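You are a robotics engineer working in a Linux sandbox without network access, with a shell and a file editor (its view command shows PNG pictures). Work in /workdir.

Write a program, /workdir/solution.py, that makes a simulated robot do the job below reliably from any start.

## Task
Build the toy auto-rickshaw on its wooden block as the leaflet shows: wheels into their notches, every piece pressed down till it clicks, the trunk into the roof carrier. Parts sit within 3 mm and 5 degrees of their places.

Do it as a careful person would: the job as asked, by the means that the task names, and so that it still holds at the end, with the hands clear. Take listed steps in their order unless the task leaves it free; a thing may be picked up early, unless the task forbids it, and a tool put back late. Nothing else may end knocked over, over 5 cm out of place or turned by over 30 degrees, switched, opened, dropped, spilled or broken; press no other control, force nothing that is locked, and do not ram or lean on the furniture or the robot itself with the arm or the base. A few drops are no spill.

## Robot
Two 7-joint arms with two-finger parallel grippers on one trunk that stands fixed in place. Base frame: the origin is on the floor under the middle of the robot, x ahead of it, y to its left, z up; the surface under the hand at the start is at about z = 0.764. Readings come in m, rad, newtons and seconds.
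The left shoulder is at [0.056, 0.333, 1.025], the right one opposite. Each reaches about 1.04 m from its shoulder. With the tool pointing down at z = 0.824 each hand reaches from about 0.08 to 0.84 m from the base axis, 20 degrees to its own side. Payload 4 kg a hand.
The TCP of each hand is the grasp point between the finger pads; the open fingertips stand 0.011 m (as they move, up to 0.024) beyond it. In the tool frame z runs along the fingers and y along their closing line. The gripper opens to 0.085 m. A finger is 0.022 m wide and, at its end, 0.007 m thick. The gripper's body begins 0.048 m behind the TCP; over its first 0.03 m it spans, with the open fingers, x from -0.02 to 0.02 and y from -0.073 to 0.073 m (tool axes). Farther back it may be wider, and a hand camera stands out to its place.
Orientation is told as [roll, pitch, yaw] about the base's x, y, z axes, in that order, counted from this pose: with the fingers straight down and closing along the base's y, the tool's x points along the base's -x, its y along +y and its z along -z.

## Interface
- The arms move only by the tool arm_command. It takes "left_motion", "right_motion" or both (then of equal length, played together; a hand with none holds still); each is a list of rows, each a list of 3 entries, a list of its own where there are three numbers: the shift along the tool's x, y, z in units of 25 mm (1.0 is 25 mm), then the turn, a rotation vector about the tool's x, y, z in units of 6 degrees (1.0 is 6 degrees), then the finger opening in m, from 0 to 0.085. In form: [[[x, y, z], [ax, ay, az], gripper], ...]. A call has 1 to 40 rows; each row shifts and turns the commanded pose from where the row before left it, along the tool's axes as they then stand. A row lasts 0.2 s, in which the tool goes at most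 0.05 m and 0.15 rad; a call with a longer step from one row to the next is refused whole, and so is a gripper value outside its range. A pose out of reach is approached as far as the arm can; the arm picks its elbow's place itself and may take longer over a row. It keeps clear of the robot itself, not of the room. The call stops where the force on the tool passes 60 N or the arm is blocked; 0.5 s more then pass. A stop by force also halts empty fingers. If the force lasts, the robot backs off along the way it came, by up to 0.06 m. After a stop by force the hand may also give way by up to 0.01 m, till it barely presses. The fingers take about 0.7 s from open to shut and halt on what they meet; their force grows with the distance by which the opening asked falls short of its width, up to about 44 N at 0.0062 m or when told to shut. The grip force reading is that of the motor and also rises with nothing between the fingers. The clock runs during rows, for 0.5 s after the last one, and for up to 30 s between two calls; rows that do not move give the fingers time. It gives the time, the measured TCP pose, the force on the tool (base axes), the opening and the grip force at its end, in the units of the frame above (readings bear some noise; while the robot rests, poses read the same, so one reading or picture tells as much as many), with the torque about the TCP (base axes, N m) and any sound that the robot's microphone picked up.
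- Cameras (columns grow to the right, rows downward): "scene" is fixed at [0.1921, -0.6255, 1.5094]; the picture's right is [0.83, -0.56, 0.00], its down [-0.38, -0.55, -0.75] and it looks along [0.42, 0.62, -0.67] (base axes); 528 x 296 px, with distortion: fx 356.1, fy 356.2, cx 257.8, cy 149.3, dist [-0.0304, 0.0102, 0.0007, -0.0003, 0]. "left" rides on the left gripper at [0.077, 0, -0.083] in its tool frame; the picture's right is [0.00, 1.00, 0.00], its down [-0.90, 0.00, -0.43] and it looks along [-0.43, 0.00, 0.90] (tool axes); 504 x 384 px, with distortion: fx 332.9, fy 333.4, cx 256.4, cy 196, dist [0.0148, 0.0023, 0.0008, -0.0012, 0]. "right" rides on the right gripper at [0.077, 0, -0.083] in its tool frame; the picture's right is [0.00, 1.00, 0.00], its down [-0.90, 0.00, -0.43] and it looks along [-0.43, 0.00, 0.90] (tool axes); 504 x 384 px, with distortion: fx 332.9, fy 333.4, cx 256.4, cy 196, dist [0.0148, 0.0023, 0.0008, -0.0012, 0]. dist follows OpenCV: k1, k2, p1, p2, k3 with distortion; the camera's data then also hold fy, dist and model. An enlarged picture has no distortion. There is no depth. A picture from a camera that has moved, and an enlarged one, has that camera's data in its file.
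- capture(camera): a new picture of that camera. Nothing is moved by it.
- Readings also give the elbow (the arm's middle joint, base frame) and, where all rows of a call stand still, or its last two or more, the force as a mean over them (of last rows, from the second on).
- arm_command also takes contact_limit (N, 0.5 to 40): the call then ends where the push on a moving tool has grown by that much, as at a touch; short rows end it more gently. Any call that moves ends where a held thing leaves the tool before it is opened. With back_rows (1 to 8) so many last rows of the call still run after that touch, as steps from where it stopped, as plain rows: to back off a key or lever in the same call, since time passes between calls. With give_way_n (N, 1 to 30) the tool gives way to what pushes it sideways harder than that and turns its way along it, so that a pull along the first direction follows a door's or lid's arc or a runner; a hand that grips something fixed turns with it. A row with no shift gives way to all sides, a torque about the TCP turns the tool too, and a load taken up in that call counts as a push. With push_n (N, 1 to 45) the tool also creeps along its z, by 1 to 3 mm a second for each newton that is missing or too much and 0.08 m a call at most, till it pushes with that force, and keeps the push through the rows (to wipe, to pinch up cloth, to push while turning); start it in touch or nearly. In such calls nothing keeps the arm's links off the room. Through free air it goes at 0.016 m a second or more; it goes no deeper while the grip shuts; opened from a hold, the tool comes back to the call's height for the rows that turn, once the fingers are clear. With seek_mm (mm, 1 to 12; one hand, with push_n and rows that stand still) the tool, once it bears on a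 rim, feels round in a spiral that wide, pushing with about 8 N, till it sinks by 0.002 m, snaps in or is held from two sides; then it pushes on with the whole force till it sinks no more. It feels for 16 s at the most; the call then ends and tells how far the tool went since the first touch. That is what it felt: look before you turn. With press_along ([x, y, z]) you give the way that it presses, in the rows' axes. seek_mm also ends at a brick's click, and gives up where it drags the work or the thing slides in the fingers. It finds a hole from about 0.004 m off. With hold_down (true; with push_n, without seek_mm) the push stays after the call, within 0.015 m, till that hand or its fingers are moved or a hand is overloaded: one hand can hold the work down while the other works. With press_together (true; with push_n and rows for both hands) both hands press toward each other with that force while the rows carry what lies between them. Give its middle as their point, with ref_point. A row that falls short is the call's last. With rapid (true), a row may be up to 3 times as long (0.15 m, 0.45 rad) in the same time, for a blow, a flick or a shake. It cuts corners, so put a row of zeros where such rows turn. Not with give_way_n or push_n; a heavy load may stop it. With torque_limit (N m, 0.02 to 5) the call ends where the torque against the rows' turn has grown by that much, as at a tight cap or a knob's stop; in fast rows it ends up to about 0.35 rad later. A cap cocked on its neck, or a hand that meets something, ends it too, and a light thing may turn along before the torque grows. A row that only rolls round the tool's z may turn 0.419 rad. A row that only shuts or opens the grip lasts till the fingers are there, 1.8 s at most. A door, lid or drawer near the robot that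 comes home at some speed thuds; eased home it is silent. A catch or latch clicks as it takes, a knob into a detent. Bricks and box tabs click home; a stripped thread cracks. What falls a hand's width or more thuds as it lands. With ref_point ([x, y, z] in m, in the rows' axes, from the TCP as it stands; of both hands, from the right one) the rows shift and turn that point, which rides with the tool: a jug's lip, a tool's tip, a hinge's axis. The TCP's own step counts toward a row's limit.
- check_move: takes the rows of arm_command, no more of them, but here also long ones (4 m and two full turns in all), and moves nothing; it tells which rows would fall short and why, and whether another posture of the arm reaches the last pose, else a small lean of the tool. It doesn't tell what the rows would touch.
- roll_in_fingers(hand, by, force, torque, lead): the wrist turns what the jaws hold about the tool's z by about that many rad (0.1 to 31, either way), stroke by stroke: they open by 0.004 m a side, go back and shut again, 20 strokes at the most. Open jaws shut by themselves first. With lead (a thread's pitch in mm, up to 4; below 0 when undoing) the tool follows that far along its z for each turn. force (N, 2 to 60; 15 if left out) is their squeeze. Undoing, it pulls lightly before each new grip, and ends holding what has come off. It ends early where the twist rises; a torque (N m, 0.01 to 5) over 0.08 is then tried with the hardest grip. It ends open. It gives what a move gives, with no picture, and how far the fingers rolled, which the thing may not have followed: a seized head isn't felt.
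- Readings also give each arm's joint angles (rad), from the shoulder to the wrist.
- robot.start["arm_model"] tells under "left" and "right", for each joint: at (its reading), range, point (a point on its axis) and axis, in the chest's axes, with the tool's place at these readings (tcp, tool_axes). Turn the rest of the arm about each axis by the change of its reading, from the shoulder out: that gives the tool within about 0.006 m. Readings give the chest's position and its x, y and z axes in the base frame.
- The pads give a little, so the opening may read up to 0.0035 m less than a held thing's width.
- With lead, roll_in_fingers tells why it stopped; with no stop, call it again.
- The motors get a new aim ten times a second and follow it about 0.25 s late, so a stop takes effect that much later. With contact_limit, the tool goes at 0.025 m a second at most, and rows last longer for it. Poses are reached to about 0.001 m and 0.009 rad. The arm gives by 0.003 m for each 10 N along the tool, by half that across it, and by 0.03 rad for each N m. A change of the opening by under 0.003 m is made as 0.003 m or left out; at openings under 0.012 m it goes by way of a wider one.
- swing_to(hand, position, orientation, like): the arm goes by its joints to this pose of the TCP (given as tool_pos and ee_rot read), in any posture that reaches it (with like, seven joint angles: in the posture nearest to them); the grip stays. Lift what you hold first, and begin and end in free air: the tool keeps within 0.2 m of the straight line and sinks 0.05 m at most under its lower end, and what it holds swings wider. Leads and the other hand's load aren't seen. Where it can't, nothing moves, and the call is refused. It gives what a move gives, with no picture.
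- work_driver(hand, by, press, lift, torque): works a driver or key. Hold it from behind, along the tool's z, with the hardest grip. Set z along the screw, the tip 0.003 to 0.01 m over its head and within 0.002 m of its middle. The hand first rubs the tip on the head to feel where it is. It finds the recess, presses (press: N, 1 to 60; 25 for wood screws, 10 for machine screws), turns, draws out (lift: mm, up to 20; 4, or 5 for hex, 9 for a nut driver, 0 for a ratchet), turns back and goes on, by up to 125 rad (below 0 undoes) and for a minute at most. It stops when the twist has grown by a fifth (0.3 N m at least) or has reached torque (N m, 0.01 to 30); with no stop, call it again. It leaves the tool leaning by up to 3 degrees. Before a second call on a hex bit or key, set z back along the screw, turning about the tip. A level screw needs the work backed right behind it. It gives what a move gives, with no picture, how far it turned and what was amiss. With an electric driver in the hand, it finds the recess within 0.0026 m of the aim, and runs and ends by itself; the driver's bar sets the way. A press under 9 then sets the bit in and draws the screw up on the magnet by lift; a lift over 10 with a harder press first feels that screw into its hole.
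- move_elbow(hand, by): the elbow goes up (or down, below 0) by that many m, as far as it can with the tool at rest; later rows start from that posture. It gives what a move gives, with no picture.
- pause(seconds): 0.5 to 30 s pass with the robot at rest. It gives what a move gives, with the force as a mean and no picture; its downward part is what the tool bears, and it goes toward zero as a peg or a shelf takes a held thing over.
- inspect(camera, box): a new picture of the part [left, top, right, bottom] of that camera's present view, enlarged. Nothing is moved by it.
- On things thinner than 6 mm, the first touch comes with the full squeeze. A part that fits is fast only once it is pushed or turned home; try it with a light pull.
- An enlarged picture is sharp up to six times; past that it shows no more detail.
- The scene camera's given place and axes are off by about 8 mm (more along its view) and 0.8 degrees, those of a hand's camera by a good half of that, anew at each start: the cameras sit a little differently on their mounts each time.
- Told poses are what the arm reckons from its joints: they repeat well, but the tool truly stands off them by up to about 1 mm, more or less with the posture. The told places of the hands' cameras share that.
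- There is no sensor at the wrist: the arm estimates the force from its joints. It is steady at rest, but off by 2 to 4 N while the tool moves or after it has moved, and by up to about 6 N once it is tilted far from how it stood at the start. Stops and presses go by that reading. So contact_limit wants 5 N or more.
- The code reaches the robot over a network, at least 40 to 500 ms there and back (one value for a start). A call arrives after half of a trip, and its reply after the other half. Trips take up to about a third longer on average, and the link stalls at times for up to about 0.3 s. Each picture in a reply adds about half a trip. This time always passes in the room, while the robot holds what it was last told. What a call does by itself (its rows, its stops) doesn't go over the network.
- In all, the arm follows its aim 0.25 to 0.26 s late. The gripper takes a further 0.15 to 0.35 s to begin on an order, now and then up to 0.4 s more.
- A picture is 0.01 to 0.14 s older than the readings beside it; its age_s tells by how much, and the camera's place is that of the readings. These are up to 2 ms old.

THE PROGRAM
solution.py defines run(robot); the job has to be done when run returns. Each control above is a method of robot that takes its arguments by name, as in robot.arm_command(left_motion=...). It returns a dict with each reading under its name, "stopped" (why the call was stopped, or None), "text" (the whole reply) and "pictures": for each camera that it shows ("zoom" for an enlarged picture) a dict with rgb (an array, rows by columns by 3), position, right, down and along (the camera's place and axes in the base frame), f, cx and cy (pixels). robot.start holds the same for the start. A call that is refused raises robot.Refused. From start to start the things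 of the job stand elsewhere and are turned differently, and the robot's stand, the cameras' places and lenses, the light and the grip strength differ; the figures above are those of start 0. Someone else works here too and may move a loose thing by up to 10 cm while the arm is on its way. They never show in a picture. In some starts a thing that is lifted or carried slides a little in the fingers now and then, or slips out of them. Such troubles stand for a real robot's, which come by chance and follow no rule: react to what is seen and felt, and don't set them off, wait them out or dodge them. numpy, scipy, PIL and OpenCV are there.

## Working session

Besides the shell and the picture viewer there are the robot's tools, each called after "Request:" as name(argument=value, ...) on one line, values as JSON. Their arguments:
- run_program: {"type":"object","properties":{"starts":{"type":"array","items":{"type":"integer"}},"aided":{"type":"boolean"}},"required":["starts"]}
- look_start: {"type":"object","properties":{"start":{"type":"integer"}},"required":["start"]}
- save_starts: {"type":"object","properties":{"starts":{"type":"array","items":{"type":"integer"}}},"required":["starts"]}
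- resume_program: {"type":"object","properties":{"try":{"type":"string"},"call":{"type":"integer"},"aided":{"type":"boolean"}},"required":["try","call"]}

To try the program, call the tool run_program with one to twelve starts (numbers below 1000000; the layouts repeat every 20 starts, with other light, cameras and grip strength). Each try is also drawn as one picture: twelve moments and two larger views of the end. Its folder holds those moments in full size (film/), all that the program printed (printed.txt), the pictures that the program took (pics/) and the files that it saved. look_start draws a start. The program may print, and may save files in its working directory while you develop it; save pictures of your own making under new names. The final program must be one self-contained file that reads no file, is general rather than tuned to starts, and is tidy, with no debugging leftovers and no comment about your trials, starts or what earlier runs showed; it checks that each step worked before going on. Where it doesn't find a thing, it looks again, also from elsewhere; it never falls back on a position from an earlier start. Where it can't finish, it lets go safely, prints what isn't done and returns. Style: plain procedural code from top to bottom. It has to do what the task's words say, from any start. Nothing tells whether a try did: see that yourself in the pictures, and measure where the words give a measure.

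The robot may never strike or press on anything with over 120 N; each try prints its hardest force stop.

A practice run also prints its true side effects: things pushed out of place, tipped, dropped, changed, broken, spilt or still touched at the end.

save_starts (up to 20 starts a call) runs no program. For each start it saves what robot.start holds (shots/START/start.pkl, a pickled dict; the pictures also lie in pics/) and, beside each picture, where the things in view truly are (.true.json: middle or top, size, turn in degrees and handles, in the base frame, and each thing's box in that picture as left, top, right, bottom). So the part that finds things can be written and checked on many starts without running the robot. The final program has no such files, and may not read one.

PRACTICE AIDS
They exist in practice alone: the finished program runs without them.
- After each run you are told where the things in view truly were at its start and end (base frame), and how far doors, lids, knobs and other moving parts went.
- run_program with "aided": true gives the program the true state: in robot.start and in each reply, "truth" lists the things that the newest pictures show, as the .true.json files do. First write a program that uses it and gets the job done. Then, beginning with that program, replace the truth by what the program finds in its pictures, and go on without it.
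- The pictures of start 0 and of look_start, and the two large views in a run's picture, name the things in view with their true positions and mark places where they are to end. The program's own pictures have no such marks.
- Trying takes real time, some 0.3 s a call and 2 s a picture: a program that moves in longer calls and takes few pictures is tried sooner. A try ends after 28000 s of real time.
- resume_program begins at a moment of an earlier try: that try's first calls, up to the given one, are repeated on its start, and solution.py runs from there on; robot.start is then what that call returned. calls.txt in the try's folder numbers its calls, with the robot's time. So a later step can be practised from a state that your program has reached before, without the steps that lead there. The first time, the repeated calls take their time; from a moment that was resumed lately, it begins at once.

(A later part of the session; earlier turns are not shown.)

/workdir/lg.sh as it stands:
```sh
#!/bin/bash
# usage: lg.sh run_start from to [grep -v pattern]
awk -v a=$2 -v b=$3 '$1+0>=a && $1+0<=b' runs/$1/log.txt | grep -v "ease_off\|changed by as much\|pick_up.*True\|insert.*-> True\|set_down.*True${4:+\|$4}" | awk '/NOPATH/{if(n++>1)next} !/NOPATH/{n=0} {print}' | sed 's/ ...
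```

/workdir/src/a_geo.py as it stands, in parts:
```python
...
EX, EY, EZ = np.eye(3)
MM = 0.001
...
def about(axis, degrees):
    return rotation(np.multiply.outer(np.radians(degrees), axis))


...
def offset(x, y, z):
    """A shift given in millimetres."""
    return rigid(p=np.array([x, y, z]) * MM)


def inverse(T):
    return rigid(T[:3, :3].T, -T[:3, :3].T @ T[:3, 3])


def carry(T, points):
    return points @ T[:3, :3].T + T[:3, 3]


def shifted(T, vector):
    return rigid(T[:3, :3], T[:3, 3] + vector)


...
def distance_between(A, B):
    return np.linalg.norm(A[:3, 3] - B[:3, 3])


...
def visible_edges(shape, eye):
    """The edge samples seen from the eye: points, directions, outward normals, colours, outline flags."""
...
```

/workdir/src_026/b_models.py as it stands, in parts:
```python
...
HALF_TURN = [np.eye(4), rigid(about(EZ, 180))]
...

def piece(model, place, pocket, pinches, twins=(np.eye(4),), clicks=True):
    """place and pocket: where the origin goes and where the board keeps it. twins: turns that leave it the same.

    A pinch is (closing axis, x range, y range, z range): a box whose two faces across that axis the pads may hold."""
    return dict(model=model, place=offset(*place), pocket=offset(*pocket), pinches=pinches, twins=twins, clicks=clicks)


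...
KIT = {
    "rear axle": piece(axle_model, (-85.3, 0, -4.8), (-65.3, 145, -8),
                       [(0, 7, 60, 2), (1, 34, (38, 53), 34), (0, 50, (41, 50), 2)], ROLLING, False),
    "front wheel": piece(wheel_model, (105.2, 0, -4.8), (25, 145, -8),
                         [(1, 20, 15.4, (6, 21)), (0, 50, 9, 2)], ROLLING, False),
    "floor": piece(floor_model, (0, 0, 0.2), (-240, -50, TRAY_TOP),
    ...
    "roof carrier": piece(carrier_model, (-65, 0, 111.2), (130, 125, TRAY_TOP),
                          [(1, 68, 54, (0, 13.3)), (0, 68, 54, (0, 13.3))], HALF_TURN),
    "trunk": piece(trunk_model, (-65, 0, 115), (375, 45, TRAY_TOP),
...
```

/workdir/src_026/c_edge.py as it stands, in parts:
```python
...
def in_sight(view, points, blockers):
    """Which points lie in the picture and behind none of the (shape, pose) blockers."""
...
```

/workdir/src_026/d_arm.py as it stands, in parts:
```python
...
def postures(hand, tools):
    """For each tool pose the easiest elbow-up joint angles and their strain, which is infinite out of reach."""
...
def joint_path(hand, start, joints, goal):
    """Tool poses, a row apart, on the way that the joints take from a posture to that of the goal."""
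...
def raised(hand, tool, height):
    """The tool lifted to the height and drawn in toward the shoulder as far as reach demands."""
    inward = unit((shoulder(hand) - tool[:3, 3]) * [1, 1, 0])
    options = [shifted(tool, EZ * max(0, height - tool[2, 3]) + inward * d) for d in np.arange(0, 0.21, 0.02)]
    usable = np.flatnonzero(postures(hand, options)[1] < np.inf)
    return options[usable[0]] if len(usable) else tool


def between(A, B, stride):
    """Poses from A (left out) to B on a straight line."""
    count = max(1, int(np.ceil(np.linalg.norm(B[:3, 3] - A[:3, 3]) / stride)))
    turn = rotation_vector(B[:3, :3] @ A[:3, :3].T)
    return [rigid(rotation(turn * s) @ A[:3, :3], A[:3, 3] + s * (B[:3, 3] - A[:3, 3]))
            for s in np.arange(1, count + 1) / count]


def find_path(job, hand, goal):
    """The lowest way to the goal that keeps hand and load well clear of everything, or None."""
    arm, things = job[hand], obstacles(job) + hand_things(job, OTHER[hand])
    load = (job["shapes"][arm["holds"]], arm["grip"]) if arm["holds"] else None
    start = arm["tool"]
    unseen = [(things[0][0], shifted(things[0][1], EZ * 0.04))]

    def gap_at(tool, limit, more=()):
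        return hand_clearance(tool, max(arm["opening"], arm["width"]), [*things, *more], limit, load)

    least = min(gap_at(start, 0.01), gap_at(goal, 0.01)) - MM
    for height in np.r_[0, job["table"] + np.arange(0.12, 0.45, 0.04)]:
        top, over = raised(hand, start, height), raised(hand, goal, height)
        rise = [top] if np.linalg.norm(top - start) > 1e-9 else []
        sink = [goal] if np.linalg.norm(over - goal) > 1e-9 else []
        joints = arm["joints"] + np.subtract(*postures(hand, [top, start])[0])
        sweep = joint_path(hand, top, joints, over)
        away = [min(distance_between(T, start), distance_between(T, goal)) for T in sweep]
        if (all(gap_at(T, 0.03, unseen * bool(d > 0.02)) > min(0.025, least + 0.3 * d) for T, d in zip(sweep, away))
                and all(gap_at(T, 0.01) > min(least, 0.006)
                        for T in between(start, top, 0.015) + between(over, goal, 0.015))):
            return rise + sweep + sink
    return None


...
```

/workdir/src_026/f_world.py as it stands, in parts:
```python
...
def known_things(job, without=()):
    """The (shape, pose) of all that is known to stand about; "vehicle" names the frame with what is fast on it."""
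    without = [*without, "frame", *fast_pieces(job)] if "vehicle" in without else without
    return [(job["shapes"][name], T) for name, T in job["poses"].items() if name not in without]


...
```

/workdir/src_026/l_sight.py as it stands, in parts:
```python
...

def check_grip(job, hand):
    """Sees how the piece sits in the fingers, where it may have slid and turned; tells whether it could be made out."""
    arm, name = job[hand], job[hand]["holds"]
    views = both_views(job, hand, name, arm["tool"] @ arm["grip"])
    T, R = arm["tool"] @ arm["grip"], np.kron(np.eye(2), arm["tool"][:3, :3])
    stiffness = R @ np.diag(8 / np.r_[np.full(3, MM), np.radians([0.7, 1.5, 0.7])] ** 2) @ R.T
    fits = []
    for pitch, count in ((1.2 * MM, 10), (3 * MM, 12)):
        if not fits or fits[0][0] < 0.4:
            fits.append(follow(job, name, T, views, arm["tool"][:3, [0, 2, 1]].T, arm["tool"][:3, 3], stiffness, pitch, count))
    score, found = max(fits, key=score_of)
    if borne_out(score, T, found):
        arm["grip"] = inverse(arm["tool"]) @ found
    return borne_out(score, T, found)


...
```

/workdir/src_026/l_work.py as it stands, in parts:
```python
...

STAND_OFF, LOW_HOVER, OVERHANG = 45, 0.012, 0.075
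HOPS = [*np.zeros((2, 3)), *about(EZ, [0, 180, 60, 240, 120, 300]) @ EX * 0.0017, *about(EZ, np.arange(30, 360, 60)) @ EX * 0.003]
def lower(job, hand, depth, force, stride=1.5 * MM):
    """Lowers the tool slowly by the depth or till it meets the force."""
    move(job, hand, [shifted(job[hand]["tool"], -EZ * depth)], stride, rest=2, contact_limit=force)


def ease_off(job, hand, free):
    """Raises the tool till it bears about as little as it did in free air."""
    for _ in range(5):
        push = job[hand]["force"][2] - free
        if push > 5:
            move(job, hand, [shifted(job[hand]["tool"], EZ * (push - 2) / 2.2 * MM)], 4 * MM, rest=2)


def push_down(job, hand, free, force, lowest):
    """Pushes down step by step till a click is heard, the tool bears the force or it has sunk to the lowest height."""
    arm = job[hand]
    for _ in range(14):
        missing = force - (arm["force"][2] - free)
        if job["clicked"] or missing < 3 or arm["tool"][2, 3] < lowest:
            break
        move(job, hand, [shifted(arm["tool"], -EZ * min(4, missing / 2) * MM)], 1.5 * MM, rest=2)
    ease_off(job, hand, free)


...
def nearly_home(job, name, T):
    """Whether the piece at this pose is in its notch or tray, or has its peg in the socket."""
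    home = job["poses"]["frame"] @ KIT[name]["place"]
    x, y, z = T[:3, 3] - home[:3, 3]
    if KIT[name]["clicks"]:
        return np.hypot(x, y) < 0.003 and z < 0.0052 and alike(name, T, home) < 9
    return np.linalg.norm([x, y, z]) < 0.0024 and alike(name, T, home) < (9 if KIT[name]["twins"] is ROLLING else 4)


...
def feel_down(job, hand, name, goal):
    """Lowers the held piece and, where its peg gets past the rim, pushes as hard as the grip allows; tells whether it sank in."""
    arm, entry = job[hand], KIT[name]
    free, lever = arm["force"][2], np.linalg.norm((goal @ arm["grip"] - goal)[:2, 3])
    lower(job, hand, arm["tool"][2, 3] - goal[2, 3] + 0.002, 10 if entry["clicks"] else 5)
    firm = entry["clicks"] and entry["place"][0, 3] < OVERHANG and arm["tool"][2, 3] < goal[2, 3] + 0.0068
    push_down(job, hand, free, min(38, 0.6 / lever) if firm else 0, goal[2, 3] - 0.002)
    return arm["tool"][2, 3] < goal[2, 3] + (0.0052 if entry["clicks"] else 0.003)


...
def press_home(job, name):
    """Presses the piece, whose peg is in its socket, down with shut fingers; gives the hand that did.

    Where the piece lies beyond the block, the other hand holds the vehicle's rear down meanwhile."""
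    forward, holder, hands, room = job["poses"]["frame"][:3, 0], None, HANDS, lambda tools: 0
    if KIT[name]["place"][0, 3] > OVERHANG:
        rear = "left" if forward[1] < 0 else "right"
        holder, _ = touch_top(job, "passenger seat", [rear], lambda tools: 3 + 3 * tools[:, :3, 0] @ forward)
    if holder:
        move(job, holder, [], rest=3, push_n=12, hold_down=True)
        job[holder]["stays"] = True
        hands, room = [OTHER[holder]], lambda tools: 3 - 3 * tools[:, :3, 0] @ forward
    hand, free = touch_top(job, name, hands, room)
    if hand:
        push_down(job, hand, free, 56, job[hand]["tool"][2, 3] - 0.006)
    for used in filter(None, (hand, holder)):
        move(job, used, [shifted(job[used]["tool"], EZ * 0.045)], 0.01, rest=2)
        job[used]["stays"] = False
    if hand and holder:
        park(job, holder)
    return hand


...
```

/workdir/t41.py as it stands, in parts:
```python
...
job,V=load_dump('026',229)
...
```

```bash
cd /workdir && cat st.py | head -40; python st.py 026 "roof carrier" | cut -c1-220 | head -30; python st.py 026 "mudguard" | cut -c1-220 | head -30; cat pl.sh
```

```text
# per piece: summary of lower/push results over runs.  usage: st.py RUN [piece substr]
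import sys,glob,re
out={}
for f in sorted(glob.glob(f'runs/{sys.argv[1]}_start*/log.txt')):
    s=f.split('start')[1].split('/')[0]; piece=None; snap=False
    for l in open(f):
        m=re.search(r'== (.*) call',l)
        if m: piece=m.group(1); row=out.setdefault(piece,{}).setdefault(s,[]); continue
        if piece is None: continue
        if 'heard: snap' in l: snap=True
        if 'thud' in l or 'left the tool' in l: row.append('DROP')
        m=re.search(r'(lower|push_down) \{(.*?)\} at \[(.*?)\] F \[(.*?)\]',l)
        if m:
            p=[float(x) for x in m.group(3).split(',')]; F=[float(x) for x in m.group(4).split(',')]
            if m.group(1)=='lower':
                lim=m.group(2).split(':')[1]
                row.append(('(%.1f %.1f %.1f)'%tuple(p) if abs(p[2])<20 and lim!='8' else 'tip' if lim=='8' else 'set')+('*' if snap else ''))
            else:
                if row and row[-1].startswith('P'): row.pop()
                row.append('P%.0f'%F[2]+('(%.1f %.1f %.1f)'%tuple(p) if abs(p[2])<9 else '')+('*' if snap else ''))
            snap=False
        for k,t in (('pick_up.*False','pickX'),('insert.*False','insX'),('search.*->','search'),('STOP','stop'),('HANDOVER','HO'),('NONE','NONE'),('NOPATH','NOPATH'),('CRASH','CRASH')):
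            if re.search(k,l): row.append(t)
for p,d in out.items():
    if len(sys.argv)>2 and not any(a in p for a in sys.argv[2:]): continue
    print(p)
    for s,r in d.items(): print('  ',s,' '.join(r[:22]).replace('-0.0','0').replace('0.0','0'),'...%d'%len(r) if len(r)>22 else '')
roof carrier
   156 (0.3 0 6.0) P30(-1.5 0.8 -5.2)* 
   163 (0.5 -0.1 5.9) P23(0.1 0.4 -0.6)* 
   220 (0.1 0.2 6.0) P34(-1.0 0.9 -0.4)* 
   221 (0.2 -0.2 5.2) P20(0.1 0.3 0.2)* 
   222 (0 -0.1 5.7) P22(-0.6 0.1 0)* 
   225 (0.2 -0.4 6.0) P19(-0.1 0 0.9)* 
   226 (-0.1 0.2 5.7) P26(-0.2 0.8 -0.4)* 
   227 (-0.7 0.5 10.8) (-0.1 -0.1 10.8) (-0.8 2.6 12.6) (-0.5 -1.7 12.5) (-1.1 1.0 13.0) (1.9 -1.4 11.0) (-1.7 -0.7 12.9) P4 (1.8 1.1 12.5) (-1.4 2.4 12.9) (-3.4 0.2 13.0) (-1.9 -2.3 12.8) (2.4 -2.7 10.8) (3.4 0.5 12.6) 
   228 (-0.1 -0.1 5.3) P19(-0.3 0.4 0)* 
   229 DROP insX search stop NOPATH NOPATH NOPATH NOPATH NOPATH NOPATH NOPATH NOPATH NOPATH NOPATH NOPATH NOPATH NOPATH NOPATH NOPATH NOPATH NOPATH NOPATH ...438
   230 NOPATH NOPATH insX NOPATH NOPATH NOPATH NOPATH NOPATH NOPATH NOPATH NOPATH set search (0.3 0.5 5.8) P30(-0.7 1.2 -0.2)* 
mudguard
   156 (0.8 0 1.1) P31(0.6 0.6 -0.1)* 
   163 (-0.3 1.0 1.7) P37(-0.7 1.9 1.3) tip P36* 
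   164 (0.1 0.3 1.0) P32(0.2 1.1 -0.2)* 
   220 (-0.2 0.1 0.9) P31(1.1 1.0 -0.3)* 
   221 (-0.4 0.2 1.1) P22(0.2 1.0 -0.2)* 
   222 stop (-344.4 15.7 -16.1) (0 0 1.0) P22(0 -0.2 -0.3)* 
   225 (-0.3 0.3 2.0) P23(0.5 0.6 0.8)* 
   226 (0 0.4 1.5) P25(-0.1 0.6 0.3)* 
   227 (0.3 0.4 2.9) P14(0.9 0.7 2.1)* 
   228 (-0.6 0.4 3.3) P34(0.9 1.5 1.5)* 
   229 stop (-250.3 2.8 -17.3) (-0.3 0.7 1.4) P36(-0.4 0.4 0.2)* 
   230 DROP insX search stop (-331.6 20.2 -15.7) insX set search stop (-381.0 -55.9 -12.5) (-0.4 0.4 1.0) P22(-0.1 0.1 -0.5)* 
#!/bin/bash
# usage: pl.sh run_start piece [grep -v]  -> log of that piece
a=$(grep "== $2 call" runs/$1/log.txt | awk '{print $1}'); b=$(grep "fit_piece $2 ->" runs/$1/log.txt | awk '{print $1}')
./lg.sh $1 $a ${b:-99999} "fit_piece\|== \|put_aside\|locate.*True\|search.*True${3:+\|$3}" | cut -c1-${W:-135}
```

```bash
cd /workdir && for s in 227 156 163 220; do echo "--- $s"; ./pl.sh 026_start$s mudguard | cut -c1-190 | tail -22; done
```

```text
--- 227
 309 PLAN mudguard <-124.5 108.7 -22.1|16.4 6.0 124.5> r w36 come48 go48 tilt 18>15 tip(4 0 14) 1s
 322 track v73 0.94 (0 -1.9 0.7|0.1 0.2 -0.3)
 335 check_grip v76 v77 0.39 (-17.1 0.1 -13.1|0 18.0 0) | r74 0.00(-1.3 -0.6 0) l75 0.45(-0.2 0.2 -0.4)
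 335 check_grip v76 v77 0.59 (-5.7 0.8 -17.2|0.4 23.7 -0.5)
 342 check_grip v80 v81 0.70 (0.2 -0.4 0.9|0.1 2.7 0.2) | r78 0.00(-0.2 -0.3 0) l79 0.46(-0.4 0.3 -0.6)
 350 lower {10} at [0.3 0.4 2.9] F [-0.1 -2.9 9.7] w36.0 
 352 ! heard: snap
 352 push_down {} at [0.9 0.7 2.1] F [-3.3 -4.1 14.3] w36.0 
 359 PLAN driver seat <-323.0 230.5 -24.4|73.7 75.2 -85.6> l w31 come43 go39 tilt 4>15 tip(4 4 8) STOP <-190.0 25.2 -13.0|90.3 90.0 0> 
--- 156
 307 PLAN mudguard <-121.3 119.7 -25.8|0 -1.2 178.6> r w36 come48 go48 tilt 16>15 tip(4 0 14) 1s
 313 track v77 0.86 (-1.4 -1.8 0.3|0 0.4 -0.3)
 330 check_grip v80 v81 0.70 (0.3 0.4 0|0.1 -0.6 -0.1) | r78 0.00(-0.6 -0.4 0) l79 0.78(-0.5 0.8 0.3)
 334 check_grip v84 v85 0.73 (0.1 -0.1 0|0.1 -0.3 0.1) | r82 0.00(-0.7 -0.4 0) l83 0.78(-0.5 0.8 0.2)
 341 lower {10} at [0.8 0 1.1] F [-0.9 0.3 6.8] w36.0 
 343 push_down {} at [0.8 0.2 1.0] F [-1.2 0.2 13.1] w36.0 
 344 push_down {} at [0.8 0.3 0.9] F [-3.0 -0.2 19.7] w36.0 
 346 push_down {} at [0.7 0.6 0.8] F [-5.0 -0.9 26.3] w36.0 
 348 ! heard: snap
 348 push_down {} at [0.6 0.6 -0.1] F [-7.6 -0.2 30.8] w36.0 
 354 PLAN driver seat <-451.9 162.9 -31.1|-1.8 68.0 -22.3> l w34 come46 go46 tilt 8>60 tip(-3 0 13) STOP <-250.0 -14.8 -17.7|0 0 129.7>
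--- 163
 370 PLAN mudguard <-123.7 89.0 -23.9|1.8 -0.8 147.3> r w36 come48 go48 tilt 2>0 tip(-1 0 18) 1s
 382 track v85 0.93 (0 0.9 0|0 0.3 0.6)
 394 check_grip v88 v89 0.70 (0 -0.2 -1.5|-0.3 -0.3 0.1) | r86 0.30(0.7 0.2 0) l87 0.78(0 1.6 1.7)
 399 check_grip v92 v93 0.77 (0 0.1 -0.2|-0.1 -0.1 -0.2) | r90 0.29(0 -0.1 0) l91 0.80(-0.1 1.7 1.6)
 407 lower {10} at [-0.3 1.0 1.7] F [-2.2 -0.3 2.1] w36.0 
 409 push_down {} at [-0.3 1.1 1.5] F [-3.9 -1.1 9.6] w36.0 
 410 push_down {} at [-0.4 1.2 1.4] F [-5.9 -2.1 17.3] w36.0 
 412 push_down {} at [-0.5 1.5 1.4] F [-7.3 -2.7 23.2] w36.0 
 414 push_down {} at [-0.6 1.6 1.4] F [-9.3 -3.7 31.0] w36.0 
 415 push_down {} at [-0.7 1.9 1.3] F [-10.8 -4.4 36.8] w36.0 
 419 check_grip v96 v97 0.81 (0 0.4 -0.2|0.2 0 -0.3) | r94 0.26(-1.2 0.9 0) l95 0.77(0.4 1.3 1.4)
 425 inspect_piece v100 v101 0.80 (0.4 -0.3 1.8|0 0.4 -0.4) | r98 0.70(0.4 -0.2 0) l99 0.80(-0.2 1.7 1.6)
 439 lower {8} at [67.4 -0.3 36.4] F [-2.7 -1.3 2.0] w0.0 
 441 push_down {} at [67.1 0 36.2] F [-4.4 -1.9 9.1] w0.0 
 443 push_down {} at [66.9 0.1 36.1] F [-6.4 -2.9 16.7] w0.0 
 444 push_down {} at [66.9 0.5 36.0] F [-7.9 -3.7 22.5] w0.0 
 446 push_down {} at [66.8 0.6 35.9] F [-8.5 -3.9 29.7] w0.0 
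 448 ! heard: snap
 448 push_down {} at [67.0 0.4 35.1] F [-11.0 -5.1 35.6] w0.0 
 453 press_home mudguard -> right
 453 PLAN driver seat <-364.0 242.7 -27.9|-10.6 89.1 -106.6> l w34 come46 go46 tilt 1>0 tip(4 0 12) STOP <-230.0 166.7 -13.0|10.1 90.0 
--- 220
 432 PLAN mudguard <-108.4 -107.9 -23.8|-0.5 21.0 -115.9> l w36 come48 go48 tilt 6>15 tip(4 0 14) 1s
 437 track v92 0.88 (-0.1 -0.5 -0.5|0.1 -0.7 0.1)
 450 check_grip v95 v96 0.71 (0.5 -0.1 -0.5|0.1 -0.4 -0.2) | l93 0.58(0.1 -0.5 0) r94 0.73(-0.6 -0.3 1.2)
 456 check_grip v99 v100 0.66 (0.6 -0.2 -0.4|0 -0.1 -0.1) | l97 0.52(0.1 0 0) r98 0.58(-0.4 -0.5 1.6)
 464 lower {10} at [-0.2 0.1 0.9] F [1.6 -1.3 3.5] w35.9 
 466 push_down {} at [0 0.3 0.8] F [0.2 -0.3 8.6] w35.9 
 468 push_down {} at [0.3 0.4 0.7] F [-1.4 1.0 14.6] w35.9 
 470 push_down {} at [0.8 0.7 0.7] F [-3.0 2.3 20.2] w35.9 
 472 push_down {} at [1.0 1.0 0.6] F [-4.8 3.8 26.0] w35.9 
 473 ! heard: snap
 473 push_down {} at [1.1 1.0 -0.3] F [-5.5 4.6 31.0] w35.9 
 481 PLAN driver seat <-427.9 231.0 -24.1|95.5 73.8 -36.1> l w31 come43 go43 tilt 14>30 tip(1 -0 8) STOP <-193.5 -20.5 -13.0|70.3 90.0 
```

```bash
cd /workdir && python - <<'E'
import subprocess,re,collections
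for run in ('023','026'):
    t=subprocess.run(['python','st.py',run],capture_output=True,text=True).stdout
    piece=None; d=collections.defaultdict(list); F=collections.defaultdict(list)
    for l in t.split('\n'):
        if l and not l.startswith(' '): piece=l; continue
        for m in re.finditer(r'(?<= )\(([-\d.]+) ([-\d.]+) ([-\d.]+)\)(\*?)',l):
            if abs(float(m[1]))<20: d[piece].append(m[3]+m[4])
        for m in re.finditer(r'P(\d+)(\(.*?\))?\*',l): F[piece].append(m[1]+('' if m[2] else 't'))
    for p in d: print(run,p[:9],' '.join(sorted(d[p],key=lambda s:float(s.strip('*')))[:24]),'| F',' '.join(F[p]))
E
```

```text
023 rear axle 0.1 0.1 0.2 0.3 0.4 0.4 0.4 0.4 0.5 0.6 0.7 | F 
023 front whe -0.6 -0.3 -0.1 0.1 0.1 0.3 0.3 0.3 0.3 0.5 0.6 0.7 | F 
023 floor 1.3* 1.5* 1.6 1.7 1.8 1.8 1.8 1.9 2.1 2.2 2.7 | F 11 10 10 9 12 10 10 10 11
023 mudguard 0.5 0.9 1.0 1.0 1.0 1.1 1.5 1.7 1.7 2.1 2.5 8.7 | F 30 18 38 28 19 26 32 16 28 33 10
023 driver se 0.8 0.9 0.9 1.0 1.3 1.4 1.5 1.6 1.6 1.6 1.9 | F 28t 29 20 36 32t 30t 24 18 20 22
023 passenger 1.7 1.8 1.8 1.9 2.1 2.1 2.2 2.3 2.3 2.3 4.9 | F 22 31 28 32 29 29t 13 28 33t 30 28
023 headlamp 1.0 1.0 1.1 1.2 1.3 1.4 1.5 1.6 1.6 1.7 | F 13t 10t 12t 10t 11t 12t
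023 handlebar 0.8* 1.4 1.4 1.5 1.6 1.7 1.9 2.0 2.0 2.1 | F 14 10 8 12 13 12 10 11 14
023 rear shel 1.0 1.1 1.1 1.1 1.2 1.3 1.3 1.3 1.6 1.8 | F 19 33t 38t 33t 14 24 28 33 30t 37t
023 cowl 1.0 1.3 1.3 1.4 1.4 1.5 1.7 1.7 1.9 2.2 | F 31t 20t 51t 16t 47t 42t 37t 27t 34t 37t
023 windscree 1.2 1.2 1.2 1.2 1.2 1.3 1.4 1.5 1.6 1.6 | F 10 11 12 10 8 11 10 7 9 12
023 right doo 0.8* 1.0 1.2* 1.5 1.7 1.7 1.8 1.8* 2.0 2.4 | F 10 8 18 12 13 14 15
023 left door 0.6* 1.1 1.1* 1.2 1.5 1.5 1.6 1.8 2.0 3.1 6.9 | F 9 9 9 14 16 14 9 11
023 canopy 0.2 0.3 0.4 0.6 0.6 0.7 0.9 0.9 0.9 2.9 | F 12t 12t 11t 12t 12t 12t 13t 13t 15t
023 roof carr 5.3 5.4 5.6 6.1 6.1 6.2 6.2 6.2 6.3 6.6 | F 31 16 29 32 27 32 20 27 18 23
023 trunk -0.4 0 0.1 0.2 0.2 0.5 0.6 0.6 0.6 1.4 | F 
026 rear axle -0.2 0 0.2 0.3 0.3 0.3 0.3 0.4 0.4 0.4 0.5 0.7 | F 
026 front whe -3.6 -1.1 -0.5 -0.5 -0.4 0 0.1 0.2 0.4 0.4 0.7 1.0 1.0 | F 
026 floor 0.8* 0.9* 1.0* 1.3 1.5* 1.5 1.7 1.8 1.8 1.8 2.0 2.7 | F 10 9 11 10 12 13 8 10
026 mudguard 0.9 1.0 1.0 1.0 1.1 1.1 1.4 1.5 1.7 2.0 2.9 3.3 | F 31 36t 32 31 22 22 23 25 14 34 36 22
026 driver se 0.9 0.9 1.0 1.2 1.3 1.3 1.3 1.3 1.4 1.6 1.7 4.3 4.4 9.1 9.2 9.3 | F 33 36 30 20 32 35t 28t 35 28t 37 20 32
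026 passenger 1.7 1.8 1.8 1.9 2.0 2.0 2.1 2.3 2.5 2.7 3.0 6.6 7.0 7.2 | F 33 30 26 24 31t 35 29 21 20 33 20 24
026 headlamp 0.8 0.9 0.9 1.1 1.1 1.2 1.4 1.5 1.6 2.0 2.1 2.3 6.0 6.2 6.2 6.5 6.5 6.8 6.9 7.0 7.3 7.4 7.5 7.6 | F 15t 12t 13t 12t 13t 12t 12t 13t 12t 14t 10t
026 handlebar 1.0 1.0* 1.1 1.3 1.3 1.4 1.5 1.6 1.6 2.1 2.4 2.5* | F 12 10 11 10 13 13 11 11 13 12
026 rear shel 0.6 0.6 0.9 0.9 1.0 1.0 1.0 1.1 1.2 1.5 1.6 5.7 6.1 | F 25 33 26 36t 25 34 41t 38t 34 31 33t 26
026 cowl 0.8 0.9 1.1 1.1 1.2 1.3 1.5 1.5 1.8 1.9 2.0 6.8 7.1 7.3 | F 44t 42t 27t 23t 44t 28t 32t 30t 21t 47t 31t
026 windscree -2.4 1.0 1.0 1.1 1.1 1.3 1.3 1.3 1.6 1.7 1.7 1.8 | F 12 13 10 14 9 16 13 10 12 15 10
026 right doo 1.2* 1.5 1.6* 1.7 1.7 1.8 1.8* 2.2 2.3* 3.2 6.0 7.4* 8.8 9.6 | F 10 12 12 13 16 12 15
026 left door 1.4 1.4 1.5 1.6 1.7 1.9 2.3 2.4 2.7* 3.3 3.6 5.3 6.7 6.9 7.1 8.1* 10.2 11.2 11.9 14.4 | F 16 36 9 10 11 12 10 16 13 9
026 canopy 0.1 0.4 0.4 0.4 0.5 0.5 0.6 0.6* 0.8 1.0 1.0 1.1 3.0 4.9* 9.3 9.3 9.8 9.9 10.2 10.5 | F 11t 12t 14t 11t 14t 13t 12t 11t 12t
026 roof carr 5.2 5.3 5.7 5.7 5.8 5.9 6.0 6.0 6.0 10.8 10.8 10.8 11.0 12.3 12.4 12.4 12.5 12.5 12.6 12.6 12.6 12.7 12.8 12.9 | F 30 23 34 20 22 19 26 19 30
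026 trunk 0.1 0.2 0.3 0.3 0.3 0.5 0.6 0.9 | F 
```

```bash
cd /workdir && python - <<'E'
import re
def sub(f,a,b):
    s=open(f).read(); assert s.count(a)==1,(f,a,s.count(a)); open(f,'w').write(s.replace(a,b))
sub('src/d_arm.py','''def find_path(job, hand, goal):''','''def foot_of_climb(job, hand, tool, gap_at):
    """Where the tool best begins to rise: where it is or, if the way up from there is tight, a little higher and aside."""
    enough = min(0.006, gap_at(tool, 0.01) - MM)

    def room(foot):
        way = between(tool, foot, 0.008) + between(foot, raised(hand, foot, job["table"] + 0.25), 0.015)
        return min(enough, *(gap_at(T, 0.01) for T in way)) - MM * (foot is not tool)

    if room(tool) == enough:
        return tool
    aside = [shifted(tool, EZ * 0.02 + way * 0.025) for way in about(EZ, np.arange(0, 360, 45)) @ EX]
    return max([tool] + [T for T, strain in zip(aside, postures(hand, aside)[1]) if strain < np.inf], key=room)


def find_path(job, hand, goal):''')
sub('src/d_arm.py','''    for height in np.r_[0, job["table"] + np.arange(0.12, 0.45, 0.04)]:
        top, over = raised(hand, start, height), raised(hand, goal, height)
        rise = [top] if np.linalg.norm(top - start) > 1e-9 else []
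        sink = [goal] if np.linalg.norm(over - goal) > 1e-9 else []
        joints = arm["joints"] + np.subtract(*postures(hand, [top, start])[0])
        sweep = joint_path(hand, top, joints, over)
        away = [min(distance_between(T, start), distance_between(T, goal)) for T in sweep]
        if (all(gap_at(T, 0.03, unseen * bool(d > 0.02)) > min(0.025, least + 0.3 * d) for T, d in zip(sweep, away))
                and all(gap_at(T, 0.01) > min(least, 0.006)
                        for T in between(start, top, 0.015) + between(over, goal, 0.015))):
            return rise + sweep + sink
    return None
''','''    first, last = start, goal
    for height in np.r_[0, job["table"] + np.arange(0.12, 0.45, 0.04)]:
        top, over = raised(hand, first, height), raised(hand, last, height)
        joints = arm["joints"] + np.subtract(*postures(hand, [top, start])[0])
        sweep = joint_path(hand, top, joints, over)
        away = [min(distance_between(T, start), distance_between(T, goal)) for T in sweep]
        if (all(gap_at(T, 0.03, unseen * bool(d > 0.02)) > min(0.025, least + 0.3 * d) for T, d in zip(sweep, away))
                and all(gap_at(T, 0.01) > min(least, 0.5 * MM)
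                        for T in between(first, top, 0.015) + between(over, last, 0.015))):
            path = [start, first, top, *sweep, last, goal]
            return [B for A, B in zip(path, path[1:]) if np.linalg.norm(B - A) > 1e-9]
        if height == 0:
            first, last = (foot_of_climb(job, hand, tool, gap_at) for tool in (start, goal))
    return None
''')
sub('src/b_models.py','''def piece(model, place, pocket, pinches, twins=(np.eye(4),), clicks=True):
    """place and pocket: where the origin goes and where the board keeps it. twins: turns that leave it the same.

    A pinch is (closing axis, x range, y range, z range): a box whose two faces across that axis the pads may hold."""
    return dict(model=model, place=offset(*place), pocket=offset(*pocket), pinches=pinches, twins=twins, clicks=clicks)
''','''def piece(model, place, pocket, pinches, twins=(np.eye(4),), clicks=True, caught=5.2):
    """place and pocket: where the origin goes and where the board keeps it. twins: turns that leave it the same.

    A pinch is (closing axis, x range, y range, z range): a box whose two faces across that axis the pads may hold.
    caught: the height over its place below which it has surely got past the rim."""
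    return dict(model=model, place=offset(*place), pocket=offset(*pocket), pinches=pinches, twins=twins, clicks=clicks,
                caught=(caught if clicks else 3) * MM)
''')
sub('src/b_models.py','''(0, 68, 54, (0, 13.3))], HALF_TURN),''','''(0, 68, 54, (0, 13.3))], HALF_TURN, caught=6.8),''')
sub('src/l_work.py','STAND_OFF, LOW_HOVER, OVERHANG = 45, 0.012, 0.075','STAND_OFF, LOW_HOVER, BLOCK_END = 45, 0.012, 0.062')
sub('src/l_work.py','''    """Pushes down step by step till a click is heard, the tool bears the force or it has sunk to the lowest height."""
    arm = job[hand]
    for _ in range(14):
        missing = force - (arm["force"][2] - free)
        if job["clicked"] or missing < 3 or arm["tool"][2, 3] < lowest:
            break
''','''    """Pushes down step by step till a click is heard, the tool bears the force, sinks to the lowest height or skids."""
    arm, start = job[hand], job[hand]["tool"]
    for _ in range(14):
        missing, skid = force - (arm["force"][2] - free), np.linalg.norm((arm["tool"] - start)[:2, 3])
        if job["clicked"] or missing < 3 or arm["tool"][2, 3] < lowest or skid > 0.003:
            break
''')
sub('src/l_work.py','''np.hypot(x, y) < 0.003 and z < 0.0052 and''','''np.hypot(x, y) < 0.003 and z < KIT[name]["caught"] and''')
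sub('src/l_work.py','''    """Lowers the held piece and, where its peg gets past the rim, pushes as hard as the grip allows; tells whether it sank in."""
    arm, entry = job[hand], KIT[name]
    free, lever = arm["force"][2], np.linalg.norm((goal @ arm["grip"] - goal)[:2, 3])
    lower(job, hand, arm["tool"][2, 3] - goal[2, 3] + 0.002, 10 if entry["clicks"] else 5)
    firm = entry["clicks"] and entry["place"][0, 3] < OVERHANG and arm["tool"][2, 3] < goal[2, 3] + 0.0068
    push_down(job, hand, free, min(38, 0.6 / lever) if firm else 0, goal[2, 3] - 0.002)
    return arm["tool"][2, 3] < goal[2, 3] + (0.0052 if entry["clicks"] else 0.003)
''','''    """Lowers the held piece into its place; tells whether it sank in.

    A peg that gets past the rim is pushed as hard as the grip allows, unless that could tip the vehicle off its block."""
    arm, entry = job[hand], KIT[name]
    free, lever = arm["force"][2], np.linalg.norm((goal @ arm["grip"] - goal)[:2, 3])
    if entry["clicks"]:
        lower(job, hand, arm["tool"][2, 3] - goal[2, 3] - 0.003, 10)
        firm = entry["place"][0, 3] < BLOCK_END and arm["tool"][2, 3] < goal[2, 3] + entry["caught"]
        push_down(job, hand, free, min(38, 0.6 / lever) if firm else 5, goal[2, 3] - 0.002)
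    else:
        lower(job, hand, arm["tool"][2, 3] - goal[2, 3] + 0.002, 5)
        ease_off(job, hand, free)
    return arm["tool"][2, 3] < goal[2, 3] + entry["caught"]
''')
sub('src/l_work.py','''    Where the piece lies beyond the block, the other''','''    Where the piece lies far beyond the block, the other''')
sub('src/l_work.py','''KIT[name]["place"][0, 3] > OVERHANG:''','''KIT[name]["place"][0, 3] > BLOCK_END + 0.015:''')
sub('src/l_sight.py','''def check_grip(job, hand):
    """Sees how the piece sits in the fingers, where it may have slid and turned; tells whether it could be made out."""
''','''def share_in_sight(job, name, T, view):
    edges = visible_edges(job["shapes"][name], carry(inverse(T), view["T"][:3, 3]))
    return in_sight(view, carry(T, edges["p"]), known_things(job, [name])).mean()


def check_grip(job, hand):
    """Sees how the piece sits in the fingers, where it may have slid and turned; tells whether it could be made out.

    A piece that is mostly hidden is looked for farther off only if nothing speaks for its having stayed."""
''')
sub('src/l_sight.py','''    fits = []
    for pitch, count in ((1.2 * MM, 10), (3 * MM, 12)):
        if not fits or fits[0][0] < 0.4:
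''','''    plain = np.mean([share_in_sight(job, name, T, view) for view in views]) > 0.45
    fits = []
    for pitch, count in ((1.2 * MM, 10 if plain else 1), (3 * MM, 12)):
        if not fits or fits[0][0] < (0.4 if plain else 0.22):
''')
E
./build.sh x_dev.py && cat h.py | head -20 && OMP_NUM_THREADS=1 python t41.py 2>&1 | sed -n '14,17p'; grep -n "def in_sight" -A12 src/*.py
```

```text
# offline harness
import glob,pickle,time,sys,json,os
for _f in sorted(glob.glob('/workdir/src/*.py')): exec(compile(open(_f).read(),_f,'exec'))
from show import grid
np.set_printoptions(precision=2,suppress=True,linewidth=190)
RUNS={int(r.split('start')[1])%20:r for r in glob.glob('/workdir/runs/01[234]_start*') if os.path.exists(r+'/survey.pkl')}
def load(k):
    D=pickle.load(open(RUNS[k]+'/survey.pkl','rb'))
    job=dict(table=0.764,poses={},fitted=[],survey=[],leaflet=[],shapes={n:shape_of(e['model']) for n,e in KIT.items()},F=D['F'])
    job['shapes'].update(frame=shape_of(frame_model),board=shape_of(board_model,4.0),leaflet=shape_of(leaflet_model,6.0))
    V={}
    for h in HANDS:
        arm=job[h]=dict(lens=D['lens'][h],opening=85,holds=None,shunned=[],pairs=[D['start'][h]]+[(p['reading'],p['told']) for p in D['pics'].values() if p['hand']==h])
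        match_told_poses(arm); arm['mount']=arm['told_mount']
    if os.path.exists(f'/workdir/cache/cal{k}.pkl'):
        c=pickle.load(open(f'/workdir/cache/cal{k}.pkl','rb'))
        for h in HANDS: job[h]['mount']=c[h]
        job['poses'].update(c['poses'])
    for n,p in D['pics'].items():
        v=dict(make_view(dict(rgb=cv2.imdecode(p['jpg'],1),f=p['f'],cx=p['c'][0],cy=p['c'][1])),hand=p['hand'],told=p['told'],width=min(85,p['width']),name=n)
1.2041213190748823 [ 0.67 -0.16  1.2 ] [ 0.49 -0.33  1.2 ]
False
0.00 17 floor 9.2 headlamp 12.3 table -50.0 | floor 9.2 headlamp 12.3
0.88 17 floor 9.2 headlamp 12.3 headlamp -19.5 | canopy 3.0 headlamp 12.3
src/c_edge.py:33:def in_sight(view, points, blockers):
src/c_edge.py-34-    """Which points lie in the picture and behind none of the (shape, pose) blockers."""
src/c_edge.py-35-    pixels, depth = project(view, points)
src/c_edge.py-36-    seen = ((pixels > 3) & (pixels < view["size"] - 4)).all(1) & (depth > 0.03)
src/c_edge.py-37-    eye = view["T"][:3, 3]
src/c_edge.py-38-    for shape, T in [*blockers, *view.get("blockers", ())]:
src/c_edge.py-39-        if not seen.any():
src/c_edge.py-40-            break
src/c_edge.py-41-        middle, sight = carry(T, shape["middle"]) - eye, points - eye
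src/c_edge.py-42-        reach = np.clip(sight @ middle / (sight * sight).sum(1), 0, 1)
src/c_edge.py-43-        near = np.flatnonzero(seen & (np.linalg.norm(sight * reach[:, None] - middle, axis=1) < shape["reach"]))
src/c_edge.py-44-        if len(near):
src/c_edge.py-45-            back = inverse(T)
```

```bash
cd /workdir && rm -rf src_027 && cp -r src src_027
```

```text
(no output)
```

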